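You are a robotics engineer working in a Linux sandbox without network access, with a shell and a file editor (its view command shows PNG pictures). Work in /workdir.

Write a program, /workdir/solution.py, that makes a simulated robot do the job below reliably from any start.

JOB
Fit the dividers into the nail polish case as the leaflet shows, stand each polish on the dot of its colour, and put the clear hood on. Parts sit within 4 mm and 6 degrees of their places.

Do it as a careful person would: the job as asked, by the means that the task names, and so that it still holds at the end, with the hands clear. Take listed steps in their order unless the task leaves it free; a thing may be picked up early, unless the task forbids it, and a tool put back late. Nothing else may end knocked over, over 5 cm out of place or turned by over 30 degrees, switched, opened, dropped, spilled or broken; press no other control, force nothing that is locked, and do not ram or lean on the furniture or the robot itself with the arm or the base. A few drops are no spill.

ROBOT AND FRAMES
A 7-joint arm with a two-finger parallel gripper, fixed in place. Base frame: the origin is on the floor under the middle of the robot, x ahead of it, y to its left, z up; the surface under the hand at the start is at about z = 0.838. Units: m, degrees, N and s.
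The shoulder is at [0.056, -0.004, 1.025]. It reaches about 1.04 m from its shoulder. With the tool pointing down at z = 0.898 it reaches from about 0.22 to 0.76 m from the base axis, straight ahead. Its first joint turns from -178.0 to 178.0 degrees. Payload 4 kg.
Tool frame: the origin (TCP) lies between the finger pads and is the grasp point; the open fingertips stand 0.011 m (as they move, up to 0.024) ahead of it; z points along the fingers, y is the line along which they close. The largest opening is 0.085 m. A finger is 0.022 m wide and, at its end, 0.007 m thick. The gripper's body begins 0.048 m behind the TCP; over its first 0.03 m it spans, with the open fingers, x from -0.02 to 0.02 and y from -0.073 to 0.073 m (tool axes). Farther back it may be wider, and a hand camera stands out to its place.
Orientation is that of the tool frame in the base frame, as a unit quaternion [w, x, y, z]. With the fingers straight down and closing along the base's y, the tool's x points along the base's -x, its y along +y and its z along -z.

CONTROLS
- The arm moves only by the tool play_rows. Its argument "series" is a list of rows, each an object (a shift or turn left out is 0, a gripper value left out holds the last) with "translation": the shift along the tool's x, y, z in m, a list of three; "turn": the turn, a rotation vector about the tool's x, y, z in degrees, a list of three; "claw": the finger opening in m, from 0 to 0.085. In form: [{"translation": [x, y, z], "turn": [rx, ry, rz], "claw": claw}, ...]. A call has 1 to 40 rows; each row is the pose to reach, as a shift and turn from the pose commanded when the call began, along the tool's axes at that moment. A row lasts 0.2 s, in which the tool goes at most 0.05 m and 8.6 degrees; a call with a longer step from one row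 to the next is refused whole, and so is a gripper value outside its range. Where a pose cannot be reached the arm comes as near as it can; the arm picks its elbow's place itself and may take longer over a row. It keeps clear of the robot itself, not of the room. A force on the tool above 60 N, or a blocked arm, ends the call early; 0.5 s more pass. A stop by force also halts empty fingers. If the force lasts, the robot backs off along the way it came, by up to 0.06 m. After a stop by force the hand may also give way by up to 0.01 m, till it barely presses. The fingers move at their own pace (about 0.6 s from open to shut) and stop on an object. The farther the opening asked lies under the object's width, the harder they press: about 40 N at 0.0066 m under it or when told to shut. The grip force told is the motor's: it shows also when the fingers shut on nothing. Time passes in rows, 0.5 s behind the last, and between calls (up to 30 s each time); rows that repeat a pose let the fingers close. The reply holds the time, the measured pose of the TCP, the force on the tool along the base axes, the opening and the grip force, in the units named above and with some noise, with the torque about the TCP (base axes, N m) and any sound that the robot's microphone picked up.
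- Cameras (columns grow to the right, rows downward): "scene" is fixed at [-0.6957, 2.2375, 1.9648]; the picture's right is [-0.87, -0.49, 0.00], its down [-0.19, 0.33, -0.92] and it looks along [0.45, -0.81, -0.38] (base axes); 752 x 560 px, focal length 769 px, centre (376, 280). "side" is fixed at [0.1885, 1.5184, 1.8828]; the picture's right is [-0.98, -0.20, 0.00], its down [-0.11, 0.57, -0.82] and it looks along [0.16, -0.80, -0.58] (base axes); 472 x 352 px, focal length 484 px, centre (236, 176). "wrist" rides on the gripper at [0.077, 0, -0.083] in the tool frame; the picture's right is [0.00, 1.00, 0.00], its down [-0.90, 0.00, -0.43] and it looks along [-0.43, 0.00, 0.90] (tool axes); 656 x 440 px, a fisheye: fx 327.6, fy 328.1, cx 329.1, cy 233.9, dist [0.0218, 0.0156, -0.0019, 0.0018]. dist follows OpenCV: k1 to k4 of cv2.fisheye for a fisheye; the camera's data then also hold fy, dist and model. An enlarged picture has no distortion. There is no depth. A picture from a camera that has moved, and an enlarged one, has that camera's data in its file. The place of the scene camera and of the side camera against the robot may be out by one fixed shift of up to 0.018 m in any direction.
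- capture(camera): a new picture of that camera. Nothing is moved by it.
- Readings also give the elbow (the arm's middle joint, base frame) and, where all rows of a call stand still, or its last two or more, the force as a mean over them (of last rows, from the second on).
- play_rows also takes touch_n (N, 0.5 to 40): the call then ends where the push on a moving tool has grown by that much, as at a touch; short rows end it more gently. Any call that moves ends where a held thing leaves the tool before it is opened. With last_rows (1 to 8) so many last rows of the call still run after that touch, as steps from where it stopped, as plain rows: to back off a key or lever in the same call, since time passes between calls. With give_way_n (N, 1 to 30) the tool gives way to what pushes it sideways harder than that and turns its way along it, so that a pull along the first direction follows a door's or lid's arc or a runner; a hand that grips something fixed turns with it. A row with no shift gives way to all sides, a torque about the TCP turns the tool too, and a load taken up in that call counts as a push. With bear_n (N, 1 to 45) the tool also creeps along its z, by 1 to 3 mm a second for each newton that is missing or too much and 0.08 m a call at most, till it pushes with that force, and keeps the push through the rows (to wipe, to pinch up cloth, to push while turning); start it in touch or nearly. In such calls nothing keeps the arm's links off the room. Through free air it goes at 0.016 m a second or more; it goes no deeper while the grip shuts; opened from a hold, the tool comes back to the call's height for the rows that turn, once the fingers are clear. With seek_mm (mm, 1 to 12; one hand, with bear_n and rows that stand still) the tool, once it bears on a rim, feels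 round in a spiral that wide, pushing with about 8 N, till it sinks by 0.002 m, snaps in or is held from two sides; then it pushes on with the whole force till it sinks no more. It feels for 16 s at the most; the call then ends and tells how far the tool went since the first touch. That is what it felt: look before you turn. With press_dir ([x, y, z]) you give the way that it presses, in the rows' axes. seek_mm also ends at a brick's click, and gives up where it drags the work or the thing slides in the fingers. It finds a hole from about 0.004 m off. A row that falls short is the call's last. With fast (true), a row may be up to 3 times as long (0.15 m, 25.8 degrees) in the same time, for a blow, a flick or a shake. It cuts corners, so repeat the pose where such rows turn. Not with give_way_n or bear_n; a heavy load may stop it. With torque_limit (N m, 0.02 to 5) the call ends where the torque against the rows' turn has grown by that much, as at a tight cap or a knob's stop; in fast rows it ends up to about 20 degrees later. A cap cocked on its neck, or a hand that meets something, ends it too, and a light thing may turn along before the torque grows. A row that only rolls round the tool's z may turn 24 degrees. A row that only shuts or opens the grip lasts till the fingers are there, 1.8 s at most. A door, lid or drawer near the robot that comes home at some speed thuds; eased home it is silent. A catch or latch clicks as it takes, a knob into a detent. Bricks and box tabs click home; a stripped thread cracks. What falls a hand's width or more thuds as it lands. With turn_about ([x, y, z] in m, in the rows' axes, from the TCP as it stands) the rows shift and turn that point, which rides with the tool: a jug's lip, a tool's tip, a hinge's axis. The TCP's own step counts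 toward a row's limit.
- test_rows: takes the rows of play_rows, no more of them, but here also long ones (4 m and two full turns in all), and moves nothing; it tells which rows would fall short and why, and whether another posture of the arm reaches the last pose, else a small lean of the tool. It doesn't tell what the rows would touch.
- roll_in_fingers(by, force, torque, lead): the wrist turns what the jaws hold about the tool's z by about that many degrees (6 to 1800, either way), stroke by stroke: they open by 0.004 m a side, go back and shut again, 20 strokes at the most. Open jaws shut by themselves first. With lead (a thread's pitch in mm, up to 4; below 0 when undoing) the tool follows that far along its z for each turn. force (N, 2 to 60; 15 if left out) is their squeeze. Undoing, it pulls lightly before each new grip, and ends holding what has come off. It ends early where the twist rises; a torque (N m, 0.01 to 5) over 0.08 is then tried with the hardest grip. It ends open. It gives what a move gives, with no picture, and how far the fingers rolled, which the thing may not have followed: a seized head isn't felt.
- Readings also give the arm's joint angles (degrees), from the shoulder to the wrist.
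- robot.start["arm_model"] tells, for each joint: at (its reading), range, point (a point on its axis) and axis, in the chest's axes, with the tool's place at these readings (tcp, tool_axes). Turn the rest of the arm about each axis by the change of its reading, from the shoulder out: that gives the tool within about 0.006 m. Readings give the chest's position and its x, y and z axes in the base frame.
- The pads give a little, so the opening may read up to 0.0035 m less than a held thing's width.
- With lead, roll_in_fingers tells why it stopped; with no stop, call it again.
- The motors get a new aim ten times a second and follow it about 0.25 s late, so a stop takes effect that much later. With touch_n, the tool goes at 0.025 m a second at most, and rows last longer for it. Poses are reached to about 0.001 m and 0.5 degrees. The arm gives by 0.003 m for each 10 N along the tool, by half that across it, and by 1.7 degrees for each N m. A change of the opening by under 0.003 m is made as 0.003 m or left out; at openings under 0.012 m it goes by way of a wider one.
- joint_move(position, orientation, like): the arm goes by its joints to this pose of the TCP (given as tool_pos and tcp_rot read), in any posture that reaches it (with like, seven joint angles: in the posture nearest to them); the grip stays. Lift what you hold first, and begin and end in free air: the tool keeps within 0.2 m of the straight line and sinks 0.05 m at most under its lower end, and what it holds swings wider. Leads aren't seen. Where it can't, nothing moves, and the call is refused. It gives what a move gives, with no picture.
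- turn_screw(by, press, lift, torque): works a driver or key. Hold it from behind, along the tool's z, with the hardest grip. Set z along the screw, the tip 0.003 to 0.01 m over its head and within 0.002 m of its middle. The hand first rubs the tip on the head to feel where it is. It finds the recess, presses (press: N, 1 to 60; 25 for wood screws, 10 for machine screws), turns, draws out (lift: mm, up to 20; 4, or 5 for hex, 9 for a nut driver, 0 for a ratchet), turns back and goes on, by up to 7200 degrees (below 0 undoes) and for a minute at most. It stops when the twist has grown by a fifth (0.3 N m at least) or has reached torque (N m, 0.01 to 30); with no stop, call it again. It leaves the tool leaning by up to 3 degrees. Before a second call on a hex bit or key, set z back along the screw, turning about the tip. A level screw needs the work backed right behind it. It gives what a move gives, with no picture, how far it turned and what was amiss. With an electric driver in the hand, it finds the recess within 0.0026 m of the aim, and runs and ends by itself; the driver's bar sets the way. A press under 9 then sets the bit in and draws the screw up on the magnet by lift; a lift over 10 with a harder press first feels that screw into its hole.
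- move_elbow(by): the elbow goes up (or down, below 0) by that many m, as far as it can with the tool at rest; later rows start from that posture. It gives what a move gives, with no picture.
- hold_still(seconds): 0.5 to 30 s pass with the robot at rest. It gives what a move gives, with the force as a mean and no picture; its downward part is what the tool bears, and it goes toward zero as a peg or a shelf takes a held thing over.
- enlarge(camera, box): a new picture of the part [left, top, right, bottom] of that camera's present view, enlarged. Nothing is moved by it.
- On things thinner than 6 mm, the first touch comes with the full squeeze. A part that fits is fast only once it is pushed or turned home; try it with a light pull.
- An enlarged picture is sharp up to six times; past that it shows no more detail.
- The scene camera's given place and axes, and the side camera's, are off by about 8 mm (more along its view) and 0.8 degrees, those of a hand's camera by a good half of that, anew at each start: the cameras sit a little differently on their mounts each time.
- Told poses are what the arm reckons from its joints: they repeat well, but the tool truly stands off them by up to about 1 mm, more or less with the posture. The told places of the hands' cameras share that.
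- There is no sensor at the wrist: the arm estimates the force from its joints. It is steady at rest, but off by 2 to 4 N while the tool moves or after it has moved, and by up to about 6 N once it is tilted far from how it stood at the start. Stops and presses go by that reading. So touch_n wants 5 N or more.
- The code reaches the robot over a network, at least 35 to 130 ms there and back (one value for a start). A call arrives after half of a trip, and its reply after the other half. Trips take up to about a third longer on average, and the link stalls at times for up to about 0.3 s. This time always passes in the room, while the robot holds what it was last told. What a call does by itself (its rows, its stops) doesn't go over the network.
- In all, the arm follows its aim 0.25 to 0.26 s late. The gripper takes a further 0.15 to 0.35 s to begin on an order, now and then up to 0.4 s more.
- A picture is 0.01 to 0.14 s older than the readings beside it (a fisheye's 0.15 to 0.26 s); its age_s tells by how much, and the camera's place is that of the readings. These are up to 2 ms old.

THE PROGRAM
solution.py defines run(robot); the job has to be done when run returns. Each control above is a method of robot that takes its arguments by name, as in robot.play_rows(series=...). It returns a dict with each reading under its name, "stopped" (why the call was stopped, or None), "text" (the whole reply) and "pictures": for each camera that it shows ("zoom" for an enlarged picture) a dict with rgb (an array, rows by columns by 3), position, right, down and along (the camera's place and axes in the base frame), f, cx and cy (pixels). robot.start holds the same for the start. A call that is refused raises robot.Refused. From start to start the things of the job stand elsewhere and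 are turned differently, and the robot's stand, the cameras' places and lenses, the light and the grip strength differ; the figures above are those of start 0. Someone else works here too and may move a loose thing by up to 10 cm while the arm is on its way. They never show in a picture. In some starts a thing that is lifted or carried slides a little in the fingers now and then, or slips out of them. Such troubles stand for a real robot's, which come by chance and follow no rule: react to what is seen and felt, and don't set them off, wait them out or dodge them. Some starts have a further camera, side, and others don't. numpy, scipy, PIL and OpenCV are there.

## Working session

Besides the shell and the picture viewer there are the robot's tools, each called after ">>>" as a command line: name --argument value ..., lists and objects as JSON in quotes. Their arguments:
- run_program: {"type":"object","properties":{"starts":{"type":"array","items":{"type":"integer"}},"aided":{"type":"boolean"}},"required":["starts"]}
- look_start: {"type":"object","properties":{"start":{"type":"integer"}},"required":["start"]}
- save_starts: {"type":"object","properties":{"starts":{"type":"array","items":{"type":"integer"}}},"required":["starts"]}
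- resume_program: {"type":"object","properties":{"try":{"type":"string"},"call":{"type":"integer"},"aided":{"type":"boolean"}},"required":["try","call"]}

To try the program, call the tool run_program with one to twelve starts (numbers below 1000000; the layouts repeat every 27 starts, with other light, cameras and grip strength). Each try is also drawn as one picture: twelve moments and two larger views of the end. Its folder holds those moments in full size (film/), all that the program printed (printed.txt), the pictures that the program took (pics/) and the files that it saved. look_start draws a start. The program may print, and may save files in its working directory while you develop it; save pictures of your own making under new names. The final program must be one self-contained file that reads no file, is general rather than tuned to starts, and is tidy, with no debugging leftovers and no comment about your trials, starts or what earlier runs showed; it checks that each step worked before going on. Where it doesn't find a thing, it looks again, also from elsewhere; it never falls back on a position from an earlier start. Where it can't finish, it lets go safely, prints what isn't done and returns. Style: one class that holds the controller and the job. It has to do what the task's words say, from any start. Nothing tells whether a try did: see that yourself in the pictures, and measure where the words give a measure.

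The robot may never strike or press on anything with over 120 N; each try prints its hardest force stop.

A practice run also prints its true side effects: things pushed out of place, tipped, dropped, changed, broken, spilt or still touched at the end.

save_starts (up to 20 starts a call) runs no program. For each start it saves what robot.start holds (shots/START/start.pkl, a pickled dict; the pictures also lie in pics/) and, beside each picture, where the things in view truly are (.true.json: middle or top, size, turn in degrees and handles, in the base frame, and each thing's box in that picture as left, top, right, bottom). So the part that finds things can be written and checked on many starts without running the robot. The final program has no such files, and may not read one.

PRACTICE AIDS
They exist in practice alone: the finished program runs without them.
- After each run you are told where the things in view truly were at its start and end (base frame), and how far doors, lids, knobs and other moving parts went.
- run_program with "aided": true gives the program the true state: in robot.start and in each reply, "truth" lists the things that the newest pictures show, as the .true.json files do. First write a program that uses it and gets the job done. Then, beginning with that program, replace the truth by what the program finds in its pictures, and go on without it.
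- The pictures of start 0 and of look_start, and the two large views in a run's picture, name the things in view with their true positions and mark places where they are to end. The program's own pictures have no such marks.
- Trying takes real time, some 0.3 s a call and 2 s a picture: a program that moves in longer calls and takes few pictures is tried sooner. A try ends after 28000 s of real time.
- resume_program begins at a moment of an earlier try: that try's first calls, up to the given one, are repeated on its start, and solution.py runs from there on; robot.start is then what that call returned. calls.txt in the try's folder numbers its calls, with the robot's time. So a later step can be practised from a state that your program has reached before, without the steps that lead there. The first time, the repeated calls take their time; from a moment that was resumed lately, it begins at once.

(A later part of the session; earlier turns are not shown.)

```bash
cd /workdir && ls && wc -l src/*.py
```

```text
all.txt
dev.py
drop.py
ev.py
fin.py
good_014.py
lg.sh
mk.py
mos.py
mv.py
old
pics
rec.py
runs
shots
sl.py
sol.py
solution.py
src
src_ctx4_before
src_old1
st.py
start0
t10.py
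t11.py
t12.py
t20.py
t21.py
t22.py
t23.py
t24.py
t25.py
t26.py
t30.py
t31.py
t32.py
t33.py
t34.py
t35.py
t36.py
t37.py
t40.py
t41.py
t42.py
t43.py
t44.py
t45.py
t46.py
t47.py
t48.py
t49.py
t6.py
t7.py
t8.py
t9.py
tr.py
v
x1.py
x1b.py
x2.py
  284 src/a_head.py
  255 src/b_fit.py
  244 src/c_find.py
  208 src/d_room.py
   63 src/e_arm.py
  209 src/e_plan.py
  568 src/f_robot.py
 1831 total
```

```bash
cd /workdir && cat src/a_head.py src/b_fit.py
```

```text
"""Assemble the nail polish case: dividers, nine polishes, hood."""
from contextlib import suppress
from itertools import product
from types import SimpleNamespace as Record

import cv2
import numpy as np
from scipy import ndimage
from scipy.optimize import least_squares
from scipy.spatial.transform import Rotation

# Measures in m. Heights of parts count from their own foot.
COUNTER = 0.838
BOARD = COUNTER + 0.008
FLOOR = COUNTER + 0.012
WALL = 0.034
BASE = np.array([0.078, 0.069])
RIM = np.array([0.0707, 0.0616])
PITCH = np.array([0.046, 0.040])
DOT = 0.012
PLATE, BEVEL = 0.004, 0.001
LENGTH = {'grey': 0.1312, 'brown': 0.1132}
SLOT = {'grey': 0.023, 'brown': 0.020}
HOOD = np.array([0.0755, 0.0665, 0.0787])
KNOB, KNOB_TOP = 0.012, 0.104
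BODY = np.array([[0.0, 0.014], [0.001, 0.0149], [0.029, 0.0149], [0.031, 0.0136], [0.036, 0.008]])
CAP = np.array([[0.037, 0.0082], [0.0705, 0.0076], [0.072, 0.006]])

# The leaflet's order, with each dot's place in the case's own axes.
DOTS = {'teal': (1, 1), 'blue': (0, 1), 'purple': (-1, 1),
        'green': (1, 0), 'white': (0, 0), 'pink': (-1, 0),
        'yellow': (1, -1), 'orange': (0, -1), 'red': (-1, -1)}
# A colour's range of hue, how softly that ends, and the saturations at which it is full and gone again.
PAINT = {'teal': (165, 192, 10, 0.33, 2), 'blue': (215, 240, 10, 0.40, 2), 'purple': (262, 292, 10, 0.40, 2),
         'green': (95, 145, 12, 0.36, 2), 'pink': (308, 343, 8, 0.18, 0.62), 'yellow': (51, 66, 4, 0.38, 2),
         'orange': (20, 34, 4, 0.52, 2), 'red': (348, 371, 7, 0.52, 2), 'wood': (37, 48, 4, 0.20, 0.8),
         'brown': (8, 30, 5, 0.30, 2), 'brass': (44, 58, 4, 0.48, 2)}

UP = np.array([0.0, 0.0, 1.0])
MIDDLE = WALL / 2 * UP
CAMERA = np.array([0.077, 0.0, -0.083])
CAMERA_AXES = np.array([[0.0, -0.9028, -0.43], [1.0, 0.0, 0.0], [0.0, -0.43, 0.9028]])
OPEN = 0.085
RECENT_LAYERS = {}


# ------------------------------------------------------------------ geometry

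def unit(v):
    return v / np.maximum(np.linalg.norm(v, axis=-1, keepdims=True), 1e-12)


def ramp(x, low, high):
    return np.clip((x - low) / (high - low), 0.0, 1.0)


def wrap(angle, period=2 * np.pi):
    return (angle + period / 2) % period - period / 2


def spin(vector):
    return cv2.Rodrigues(np.asarray(vector, float))[0]


def turn_of(axes):
    return Rotation.from_matrix(axes).as_rotvec()


def heading(angle):
    return np.array([np.cos(angle), np.sin(angle), 0.0])


def azimuth(v):
    return np.arctan2(v[1], v[0])


def level(point, z):
    return np.array([point[0], point[1], z])


def pose(place, axes):
    matrix = np.eye(4)
    matrix[:3, :3], matrix[:3, 3] = axes, place
    return matrix


def flat_pose(x, y, z, yaw):
    return pose([x, y, z], spin(yaw * UP))


def shifted(frame, shift):
    return pose(frame[:3, 3] + shift, frame[:3, :3])


def nudged(frame, change):
    """The frame shifted along, and turned about, its own axes."""
    return frame @ pose(change[:3], spin(change[3:6]))


def change_between(frame, other):
    change = np.linalg.inv(frame) @ other
    return np.concatenate([change[:3, 3], turn_of(change[:3, :3])])


def carry(frame, points):
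    return points @ frame[:3, :3].T + frame[:3, 3]


def tilt_of(frame):
    return np.degrees(np.arccos(np.clip(frame[2, 2], -1, 1)))


def along(axis):
    """Axes whose z is the given direction."""
    x = unit(np.cross(axis, UP)) if abs(axis[2]) < 0.9 else unit(np.cross([0.0, 1.0, 0.0], axis))
    return np.column_stack([x, np.cross(axis, x), axis])


def hand_axes(yaw, lean=0.0):
    """Fingers down, the tool's x along yaw, the fingers leaning that way by lean."""
    return spin(yaw * UP) @ np.diag([1.0, -1.0, -1.0]) @ spin([0.0, lean, 0.0])


def reach_of_tips(opening):
    """How far the fingertips stand ahead of the TCP."""
    return 0.024 - 0.93 * (0.0571 - np.sqrt(0.0571 ** 2 - (opening / 2 - 0.005) ** 2))


def corners(xs, ys, zs):
    return np.array([[x, y, z] for x in xs for y in ys for z in zs])


def finger_hulls(opening):
    """The fingers and their links as convex point sets in the tool's axes."""
    y, tip = opening / 2, reach_of_tips(opening)
    knee = 0.062 + 0.011 * opening / OPEN
    hulls = [np.vstack([corners((-0.011, 0.011), (y, y + 0.0075), (tip,)),
                        corners((-0.011, 0.011), (y, y + 0.013), (tip - 0.018, tip - 0.038))]),
             np.vstack([corners((-0.018, 0.018), (y, y + 0.029), (tip - 0.038,)),
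                        corners((-0.02, 0.02), (0.004, knee), (-0.062, -0.078))])]
    return hulls + [hull * [1, -1, 1] for hull in hulls]


# ------------------------------------------------------------------ pictures

def project(view, points):
    local = (points - view.place) @ view.axes
    x, y, z = local[..., 0], local[..., 1], local[..., 2]
    if view.dist is None:
        scale = 1 / np.maximum(z, 1e-3)
    else:
        radius = np.maximum(np.hypot(x, y), 1e-9)
        angle = np.arctan2(radius, z)
        scale = angle * np.polyval([*view.dist[::-1], 1.0], np.minimum(angle, 1.4) ** 2) / radius
    return np.stack([view.fx * x * scale + view.cx, view.fy * y * scale + view.cy], -1)


def sample(image, pixels):
    """The image's values at these pixels, 0 outside it."""
    flat = np.clip(pixels.reshape(-1, 2), -9, 9999).astype(np.float32)
    grid = np.vstack([flat, np.zeros((1024 - len(flat) % 1024, 2), np.float32)]).reshape(-1, 1024, 2)
    values = cv2.remap(np.asarray(image, np.float32), grid, None, cv2.INTER_LINEAR)
    return values.reshape(-1, *image.shape[2:])[:len(flat)].reshape(*pixels.shape[:-1], *image.shape[2:])


def blur(image, sigma):
    return cv2.GaussianBlur(image, (0, 0), sigma)


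def aim(view, mount):
    """Set the view's place and axes from the told ones and the camera's error on its mount."""
    true = nudged(view.told, mount)
    view.place, view.axes = true[:3, 3], true[:3, :3]
    view.tool = view.told @ np.linalg.inv(pose(CAMERA, CAMERA_AXES))


def read_view(picture, mount, balance, opening):
    left, _, right = np.linalg.svd(np.column_stack([picture[k] for k in ('right', 'down', 'along')]))
    fisheye = picture.get('model') == 'fisheye'
    view = Record(told=pose(picture['position'], left @ right), fx=picture['f'],
                  fy=picture.get('fy', picture['f']), cx=picture['cx'] - 0.3 * fisheye,
                  cy=picture['cy'] - 0.4 * fisheye, dist=np.array(picture['dist']) if fisheye else None,
                  rgb=picture['rgb'], balance=np.float32(balance), token=object(),
                  ground=np.zeros(picture['rgb'].shape[:2], bool))
    aim(view, mount)
    clear = np.ones(view.rgb.shape[:2], np.uint8)
    for hull in finger_hulls(opening) + [corners((-0.021, 0.021), (-0.043, 0.043), (-0.048, -0.078))]:
        dense = (hull[:, None, None] + np.linspace(0, 1, 5)[:, None] * (hull - hull[:, None])[:, :, None])
        pixels = np.clip(project(view, carry(view.tool, dense.reshape(-1, 3))), -2e4, 2e4)
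        cv2.fillConvexPoly(clear, cv2.convexHull(pixels.round().astype(np.int32)), 0)
    margin = 2 * int(0.012 * view.fx) + 1
    view.clear = cv2.erode(clear, np.ones((margin, margin), np.uint8))
    return view


def speckle(view):
    """Where an enlarged picture shows the counter's grain, whose edges run every way."""
    millimetre = np.clip(view.fx * 1e-3 * max(-view.axes[2, 2], 0.5) / (view.place[2] - COUNTER), 1.3, 12)
    smooth = blur(layer(view, 'edges')[..., 0], 0.5 * millimetre)
    slopes = np.stack([cv2.Sobel(smooth, -1, 1, 0), cv2.Sobel(smooth, -1, 0, 1)]) * millimetre / 8
    dx, dy = slopes / (np.hypot(*slopes) + 0.02)
    xx, xy, yy = (blur(square, 1.5 * millimetre) for square in (dx * dx, dx * dy, dy * dy))
    return ramp(blur(xx + yy - np.hypot(xx - yy, 2 * xy), millimetre), 0.06, 0.2)


def hsv_of(view):
    return cv2.split(cv2.cvtColor(blur(view.rgb * view.balance, 0.8), cv2.COLOR_RGB2HSV))


def log_of(view):
    return np.log(blur(view.rgb * view.balance, 0.7) + 0.1)


def draw_layer(view, name):
    if name == 'edges':
        red, green, blue = cv2.split(log_of(view))
        return cv2.merge([(red + green + blue) / 3, 2 * (red - green), 2 * (green - blue)])
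    if name == 'tint':
        return np.clip(log_of(view) @ np.float32([2.5, -5, 2.5]), -0.45, 0.35)
    if name == 'ground':
        return speckle(view) if view.dist is None else view.ground
    hue, saturation, value = hsv_of(view)
    if name == 'slate':
        bluish = ramp(blur(log_of(view) @ np.float32([-1, 0, 1]), 1.2), 0.05, 0.09)
        return layer(view, 'grey') * ramp(value, 0.4, 0.6) * (0.4 + 0.6 * bluish)
    if name == 'light':
        return np.log(value + 0.1)
    if name == 'dark':
        return ramp(value, 0.75, 0.4) * ramp(saturation, 0.45, 0.3)
    if name in ('white', 'grey'):
        return (ramp(saturation, 0.24, 0.14) * ramp(log_of(view) @ np.float32([0.5, 0.5, -1]), 0.16, 0.07)
                * (ramp(value, 0.4, 0.7) if name == 'white' else ramp(value, 1.35, 1.15)) * (1 - layer(view, 'ground')))
    low, high, soft, full, gone = PAINT[name]
    return (ramp(abs(wrap(hue - (low + high) / 2, 360)) - (high - low) / 2, soft, 0) * ramp(value, 0.05, 0.12)
            * ramp(saturation, 0.6 * full, full) * ramp(saturation, gone, gone - 0.12))


def layer(view, name):
    """A picture of how much each pixel looks like the named colour or kind of surface."""
    key = view.token, name
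    image = RECENT_LAYERS.pop(key) if key in RECENT_LAYERS else np.asarray(draw_layer(view, name), np.float32)
    RECENT_LAYERS[key] = image
    while sum(kept.nbytes for kept in RECENT_LAYERS.values()) > 55e6:
        del RECENT_LAYERS[next(iter(RECENT_LAYERS))]
    return image


def plan_grid(low, high, step):
    xs, ys = np.arange(low[0], high[0], step), np.arange(low[1], high[1], step)
    return np.stack([*np.meshgrid(xs, ys), np.zeros((len(ys), len(xs)))], -1).astype(np.float32)


def plan_map(views, name, grid, z):
    """A layer seen from above on the plane at z, as a mean over the views."""
    total, weight = 0.0, 0.3
    for view in views:
        pixels = project(view, grid + z * UP)
        clear = sample(view.clear, pixels)
        total, weight = total + clear * sample(layer(view, name), pixels), weight + clear
    return (total / weight).astype(np.float32)


def peaks(score, count, apart):
    rows, columns = np.nonzero(score == ndimage.maximum_filter(score, apart))
    order = np.argsort(-score[rows, columns])[:count]
    return list(zip(rows[order], columns[order]))


def scan(views, pattern, centre, reach, yaws, count, step=0.002):
    """The best (score, x, y, yaw) of a pattern of (layer, z, points, weight) near the centre."""
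    half = int(max(np.linalg.norm(points, axis=1).max() for _, _, points, _ in pattern) / step) + 2
    grid = plan_grid(centre[:2] - reach - half * step, centre[:2] + reach + half * step, step)
    maps = {key: blur(plan_map(views, key[0], grid, key[1]), 0.7) for key in {part[:2] for part in pattern}}
    rows, columns = grid.shape[0] - 2 * half, grid.shape[1] - 2 * half
    best, best_yaw = np.full((rows, columns), -9, np.float32), np.zeros((rows, columns))
    for yaw in yaws:
        score = np.zeros((rows, columns), np.float32)
        for name, z, points, weight in pattern:
            for i, j in np.round(points @ spin(yaw * UP)[:2, :2].T / step).astype(int) + half:
                score += maps[name, z][j:j + rows, i:i + columns] * np.float32(weight / len(points))
        best_yaw[score > best] = yaw
        best = np.maximum(best, score)
    return [(float(best[j, i]), *grid[j + half, i + half, :2].astype(float), best_yaw[j, i])
            for j, i in peaks(best, count, int(0.03 / step))]


# ------------------------------------------------------------------ outlines
# An outline gives, for a camera at `eye` in the thing's own axes, points on the thing's edges,
# the tangent at each (half the stretch that the point stands for) and the way out of the thing.

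def line(start, end, out, spacing=0.008):
    start, end = np.array(start, float), np.array(end, float)
    count = max(1, round(np.linalg.norm(end - start) / spacing))
    points = start + (np.arange(count)[:, None] + 0.5) / count * (end - start)
    return np.hstack([points, np.tile((end - start) / count * 0.45, (count, 1)), np.tile(out, (count, 1))])


def ring(centre, radius, count):
    out = np.array([heading(a) for a in np.arange(count) * 2 * np.pi / count])
    return np.hstack([centre + radius * out, np.cross(UP, out) * radius * 1.6 / count, out])


def frame_lines(half, z, inset=0.004, sign=1):
    (a, b), (c, d) = half, half - inset
    return np.vstack([line([-c, s * b, z], [c, s * b, z], [0, s * sign, 0]) for s in (-1, 1)]
                     + [line([s * a, -d, z], [s * a, d, z], [s * sign, 0, 0]) for s in (-1, 1)])


def box_edges(low, high, eye, creases=True, spacing=0.008):
    """The edges of a box that the eye sees: its silhouette and, if asked, those inside it."""
    found = []
    for k in range(3):
        i, j = (k + 1) % 3, (k + 2) % 3
        for si, sj in ((-1, -1), (-1, 1), (1, -1), (1, 1)):
            start, out = np.array(low, float), np.zeros(3)
            start[i], start[j] = (low, high)[si > 0][i], (low, high)[sj > 0][j]
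            out[i], out[j] = si, sj
            faces = int(si * (eye[i] - start[i]) > 0) + int(sj * (eye[j] - start[j]) > 0)
            if faces == 1 or (faces == 2 and creases):
                end = start.copy()
                end[k] = high[k]
                found.append(line(start, end, out, spacing))
    return np.vstack(found)


def behind(points, eye, z):
    """Where the lines from the eye to the points cross the height z."""
    return points[:, :2] + (eye[:2] - points[:, :2]) * (z - points[:, 2:3]) / (eye[2] - points[:, 2:3])


def dots_outline(eye, colours=DOTS):
    edges = np.vstack([ring(level(PITCH * DOTS[colour], 0.0), DOT, 16) for colour in colours])
    return edges[np.all(abs(behind(edges[:, :3], eye, WALL)) < RIM - 0.008, axis=1)]


def case_outline(eye):
    base = box_edges(level(-BASE, -0.012), level(BASE, 0.0), eye, creases=False)
    base = base[np.any(abs(behind(base[:, :3], eye, WALL)) > RIM + 0.002, axis=1)]
    return np.vstack([frame_lines(RIM, WALL), frame_lines(RIM - PLATE, WALL, sign=-1), base])


def divider_outline(eye, kind):
    half, slot = LENGTH[kind] / 2, SLOT[kind]
    edges = box_edges([-half, -PLATE / 2, 0.0], [half, PLATE / 2, WALL], eye, spacing=0.005)
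    open_side = WALL if kind == 'grey' else 0.0
    edges = edges[(abs(abs(edges[:, 0]) - slot) > 0.0045) | (abs(edges[:, 2] - open_side) > 1e-4)]
    near = np.sign(eye[1]) * PLATE / 2
    cuts = [line([x, near, WALL / 2], [x, near, open_side], [-side, 0, 0], 0.006)
            for side in (-1, 1) for x in (side * 0.0026 - slot, side * 0.0026 + slot)]
    if kind == 'grey':
        cuts += [line([x, -PLATE / 2, WALL], [x, PLATE / 2, WALL], [-side, 0, 0])
                 for side in (-1, 1) for x in (side * 0.0028 - slot, side * 0.0028 + slot)]
    return np.vstack([edges] + cuts)


def divider_ends(eye, kind):
    """The short edges, with their bevels, that an eye in the divider's own plane sees."""
    half, low = LENGTH[kind] / 2, WALL - BEVEL
    marks = [(half + BEVEL, BEVEL), (half + BEVEL, low), (half, WALL), (-half, WALL)]
    if kind == 'grey':
        marks += [(slot + x, z) for slot in (-SLOT[kind], SLOT[kind]) for x, z in ((0.0036, WALL), (-0.0026, low), (-0.0036, WALL))]
    return np.array([[np.sign(eye[0]) * x, 0, z, 0, 0.0013, 0, 1, 0, 0] for x, z in marks])


def hood_outline(eye):
    return box_edges(level(-HOOD, 0.0), HOOD, eye, creases=False, spacing=0.012)


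def turned_outline(eye, profile, spacing=0.006):
    """The silhouette of a convex turned part, given as rows of height and radius."""
    ray = unit(profile[:, 0].mean() * UP - eye)
    side = unit(np.cross(UP, ray) + [1e-9, 0.0, 0.0])
    ahead = np.cross(ray, side)
    angles = (np.arange(16) + 0.5) * np.pi / 8
    out = np.cos(angles)[:, None] * side + np.sin(angles)[:, None] * ahead
    rim = profile[np.argmax(out[:, 2:] * profile[:, 0] + np.hypot(out[:, :1], out[:, 1:2]) * profile[:, 1], 1)]
    parts = [np.hstack([rim[:, :1] * UP + rim[:, 1:] * unit(out * [1, 1, 0]), np.cross(ray, out) * 0.0012, out])]
    first, last = profile[profile[:, 1] > 0.9 * profile[:, 1].max()][[0, -1], 0]
    for height in np.arange(first + 0.003, last - 0.002, spacing / max(ahead[2], 0.2)):
        radius = np.interp(height, *profile.T)
        parts += [np.hstack([height * UP + s * radius * side, ahead * 0.002, s * side])[None] for s in (-1, 1)]
    return np.vstack(parts)


def covered(points, eye, profile, margin):
    """Whether the eye sees the points within a turned part's silhouette."""
    rays = unit(points - eye)
    heights = np.linspace(profile[0, 0], profile[-1, 0], 12)
    crossings = eye + rays[:, None] * ((heights - eye[2]) / np.where(abs(rays[:, 2:]) < 1e-6, 1e-6, rays[:, 2:]))[..., None]
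    return np.any(np.hypot(crossings[..., 0], crossings[..., 1]) < np.interp(heights, *profile.T) + margin, 1)


def polish_outline(eye):
    body, cap = turned_outline(eye, BODY), turned_outline(eye, CAP)
    return np.vstack([body[~covered(body[:, :3], eye, CAP, 0.002)], cap[~covered(cap[:, :3], eye, BODY, 0.002)]])


def collar_outline(eye):
    """The two edges of the gold ring under a bottle's cap, on the side that faces the eye."""
    edges = np.vstack([ring(height * UP, 0.0084, 24) for height in (0.037, 0.040)])
    facing = edges[:, 6:] @ unit(eye - 0.038 * UP) > 0.7 * np.hypot(*unit(eye - 0.038 * UP)[:2])
    return edges[facing & (unit(eye - 0.038 * UP)[2] > -0.5)]


def knob_outline(eye):
    return turned_outline(eye, np.array([[KNOB_TOP - 0.018, KNOB], [KNOB_TOP - 0.002, KNOB], [KNOB_TOP, KNOB - 0.002]]))


# ------------------------------------------------------------------ fitting

def eye_of(view, frame):
    return (view.place - frame[:3, 3]) @ frame[:3, :3]


def edge_probe(view, frame, outline):
    """The outline's points that the view shows, with their pixels, tangents and outward normals."""
    edges = outline(eye_of(view, frame))
    pixels, ahead, outside = project(view, carry(frame, np.stack(
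        [edges[:, :3], edges[:, :3] + edges[:, 3:6], edges[:, :3] + 0.001 * edges[:, 6:]])))
    tangents = ahead - pixels
    normals = unit(tangents[:, ::-1] * [1, -1])
    normals *= np.where(np.sum(normals * (outside - pixels), 1) < 0, -1, 1)[:, None]
    seen = (sample(view.clear, pixels) > 0.99) & (np.linalg.norm(tangents, axis=1) > 0.7)
    return edges[seen, :3], pixels[seen], tangents[seen], normals[seen]


def edge_strength(view, name, pixels, tangents, normals, span):
    """How strong an edge crosses each normal, pixel by pixel from -span to span."""
    steps = np.arange(-span - 1, span + 2)
    spots = (pixels[:, None, None] + steps[:, None, None] * normals[:, None, None]
             + np.linspace(-1, 1, 5)[:, None] * tangents[:, None, None])
    values = sample(layer(view, name), spots).mean(2)
    drop = values[:, :-2] - values[:, 2:]
    strength = np.linalg.norm(drop, axis=2) if drop.ndim == 3 else np.maximum(drop, 0)
    return strength * (sample(view.clear, spots[:, :, 2]) > 0.99)[:, 1:-1]


def nearest_edges(strength, expected, window):
    """The offset and strength of the best edge near each expected offset."""
    span, rows = strength.shape[1] // 2, np.arange(len(strength))
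    offsets = np.arange(-span, span + 1)
    crest = np.zeros_like(strength)
    crest[:, 1:-1] = strength[:, 1:-1] * (strength[:, 1:-1] >= np.maximum(strength[:, :-2], strength[:, 2:]))
    near = np.exp(-0.5 * ((offsets - expected[:, None]) / np.reshape(window, (-1, 1))) ** 2)
    k = np.clip(np.argmax(np.sqrt(crest) * near, 1), 1, 2 * span - 1)
    before, top, after = strength[rows, k - 1], crest[rows, k], strength[rows, k + 1]
    return k - span + np.clip(0.5 * (before - after) / np.minimum(before - 2 * top + after, -1e-6), -1, 1), top


def fit(views, frame, cues, spread, pivot=None, rounds=3):
    """Fit a thing's pose to its edges. cues: (outline, layer, weight); spread: the doubt about the
    pose, three shifts in mm and three turns in degrees, in its own axes or the pivot's. Gives the
    pose and, from 0 to 1, how well its edges are borne out."""
    offset_of_pivot = np.eye(4) if pivot is None else np.linalg.inv(frame) @ pivot

    def changed(by):
        return nudged(frame @ offset_of_pivot, by) @ np.linalg.inv(offset_of_pivot)

    spread = np.array(spread, float) * np.repeat([1e-3, np.pi / 180], 3)
    random, total, support = np.random.default_rng(0), np.zeros(6), 0.0
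    for stage in range(rounds):
        reach = 0.3 ** stage
        rows = []
        for view in views:
            for outline, name, weight in cues:
                points, pixels, tangents, normals = edge_probe(view, frame, outline)
                if not len(points):
                    continue
                moved = np.stack([carry(changed(1e-4 * way), points) for way in np.eye(6)])
                slope = np.sum((project(view, moved) - pixels) * normals, 2).T * spread * 1e4
                scale = view.fx * 1e-3 / np.linalg.norm(carry(frame, points) - view.place, axis=1)
                rows.append((view, name, pixels, tangents, normals, slope, scale, np.full(len(points), weight)))
        if not rows:
            return frame, 0.0
        slope, scale, weight = (np.concatenate([row[k] for row in rows]) for k in (5, 6, 7))
        span = int(np.clip(2.5 * reach * np.linalg.norm(slope, axis=1).max(), 8, 120))
        strength = np.vstack([edge_strength(*row[:5], span) for row in rows])
        typical = max(np.median(strength.max(1)), 0.04)
        merit = (strength / (strength + typical) * weight[:, None]).astype(np.float32)

        change, index = np.zeros(6), np.arange(len(slope))
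        for width in reach * np.array([1.0, 0.5, 0.25, 0.1])[stage:]:
            smooth = ndimage.gaussian_filter1d(merit, max(0.7, 0.15 * width * np.median(np.linalg.norm(slope, axis=1))))
            trials = change + width * random.standard_normal((1200, 6)) * random.uniform(0, 1.3, (1200, 1))
            at = np.clip(np.round(trials @ slope.T).astype(int) + span, 0, 2 * span)
            change = trials[np.argmax(smooth[index, at].sum(1) / weight.sum() - 0.004 * ((total + trials) ** 2).sum(1))]

        window = np.maximum(1.2, 0.5 * scale)
        for _ in range(4):
            offset, top = nearest_edges(strength, slope @ change, window)
            sure = top / (top + 0.5 * typical)
            trust = weight * sure / (1 + ((offset - slope @ change) / (0.6 * window)) ** 2) ** 2 / window ** 2
            change = np.linalg.solve(slope.T * trust @ slope + np.eye(6), slope.T @ (trust * offset) - total)
        borne = ramp(abs(offset - slope @ change), 1.6 * window, 0.8 * window) * ramp(top, 0.02, 0.08)
        support = float(np.sum(weight * borne) / (weight.sum() + 5))
        frame, total = changed(change * spread), total + change
    return frame, support


def contrast(views, frame, outline, name, depth=0.003):
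    """How much more of a layer lies just inside the outline than just outside it."""
    inside, outside, count = 0.0, 0.0, 8.0
    for view in views:
        edges = outline(eye_of(view, frame))
        pixels = project(view, carry(frame, edges[:, :3] + np.reshape([-depth, depth], (2, 1, 1)) * unit(edges[:, 6:])))
        seen = sample(view.clear, pixels).min(0)
        values = sample(layer(view, name), pixels) * seen
        inside, outside, count = inside + values[0].sum(), outside + values[1].sum(), count + seen.sum()
    return float((inside - outside) / count)


def calibrate(views, case, mount):
    """Fit the camera's error on its mount, and the case's pose, to the dots in several views."""
    state = np.concatenate([mount, case[:3, 3], [azimuth(case[:3, 0])]])
    for window in (6.0, 3.0, 1.5):
        marks = []
        for view in views:
            aim(view, state[:6])
            guess = find_case([view], case[:3, 3], 0.05)[0][1] if window > 5 else flat_pose(*state[6:])
            seen, support = fit([view], guess, [(dots_outline, 'light', 1.0)],
                                np.array([1, 1, 1, 0.15, 0.15, 0.4]) * window, rounds=2)
            points, pixels, tangents, normals = edge_probe(view, seen, dots_outline)
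            if support > 0.5:
                offset, _ = nearest_edges(edge_strength(view, 'light', pixels, tangents, normals, 6), 0 * pixels[:, 0], 1.5)
                marks.append((view, points, pixels + offset[:, None] * normals, normals))

        def misfit(trial):
            errors = [trial[:3] / 0.004, trial[3:6] / 0.007, [(trial[8] - FLOOR) / 0.00005]]
            for mark_view, mark_points, mark_pixels, mark_normals in marks:
                aim(mark_view, trial[:6])
                error = np.sum((project(mark_view, carry(flat_pose(*trial[6:]), mark_points)) - mark_pixels) * mark_normals, 1)
                errors.append(error / (1 + (error / (2 * window)) ** 2) ** 0.25)
            return np.concatenate(errors)

        if len(marks) < 4:
            return None
        result = least_squares(misfit, state, x_scale=1e-3)
        state = result.x
    return (state[:6], flat_pose(*state[6:])) if np.median(abs(result.fun)) < 1.0 else None
```

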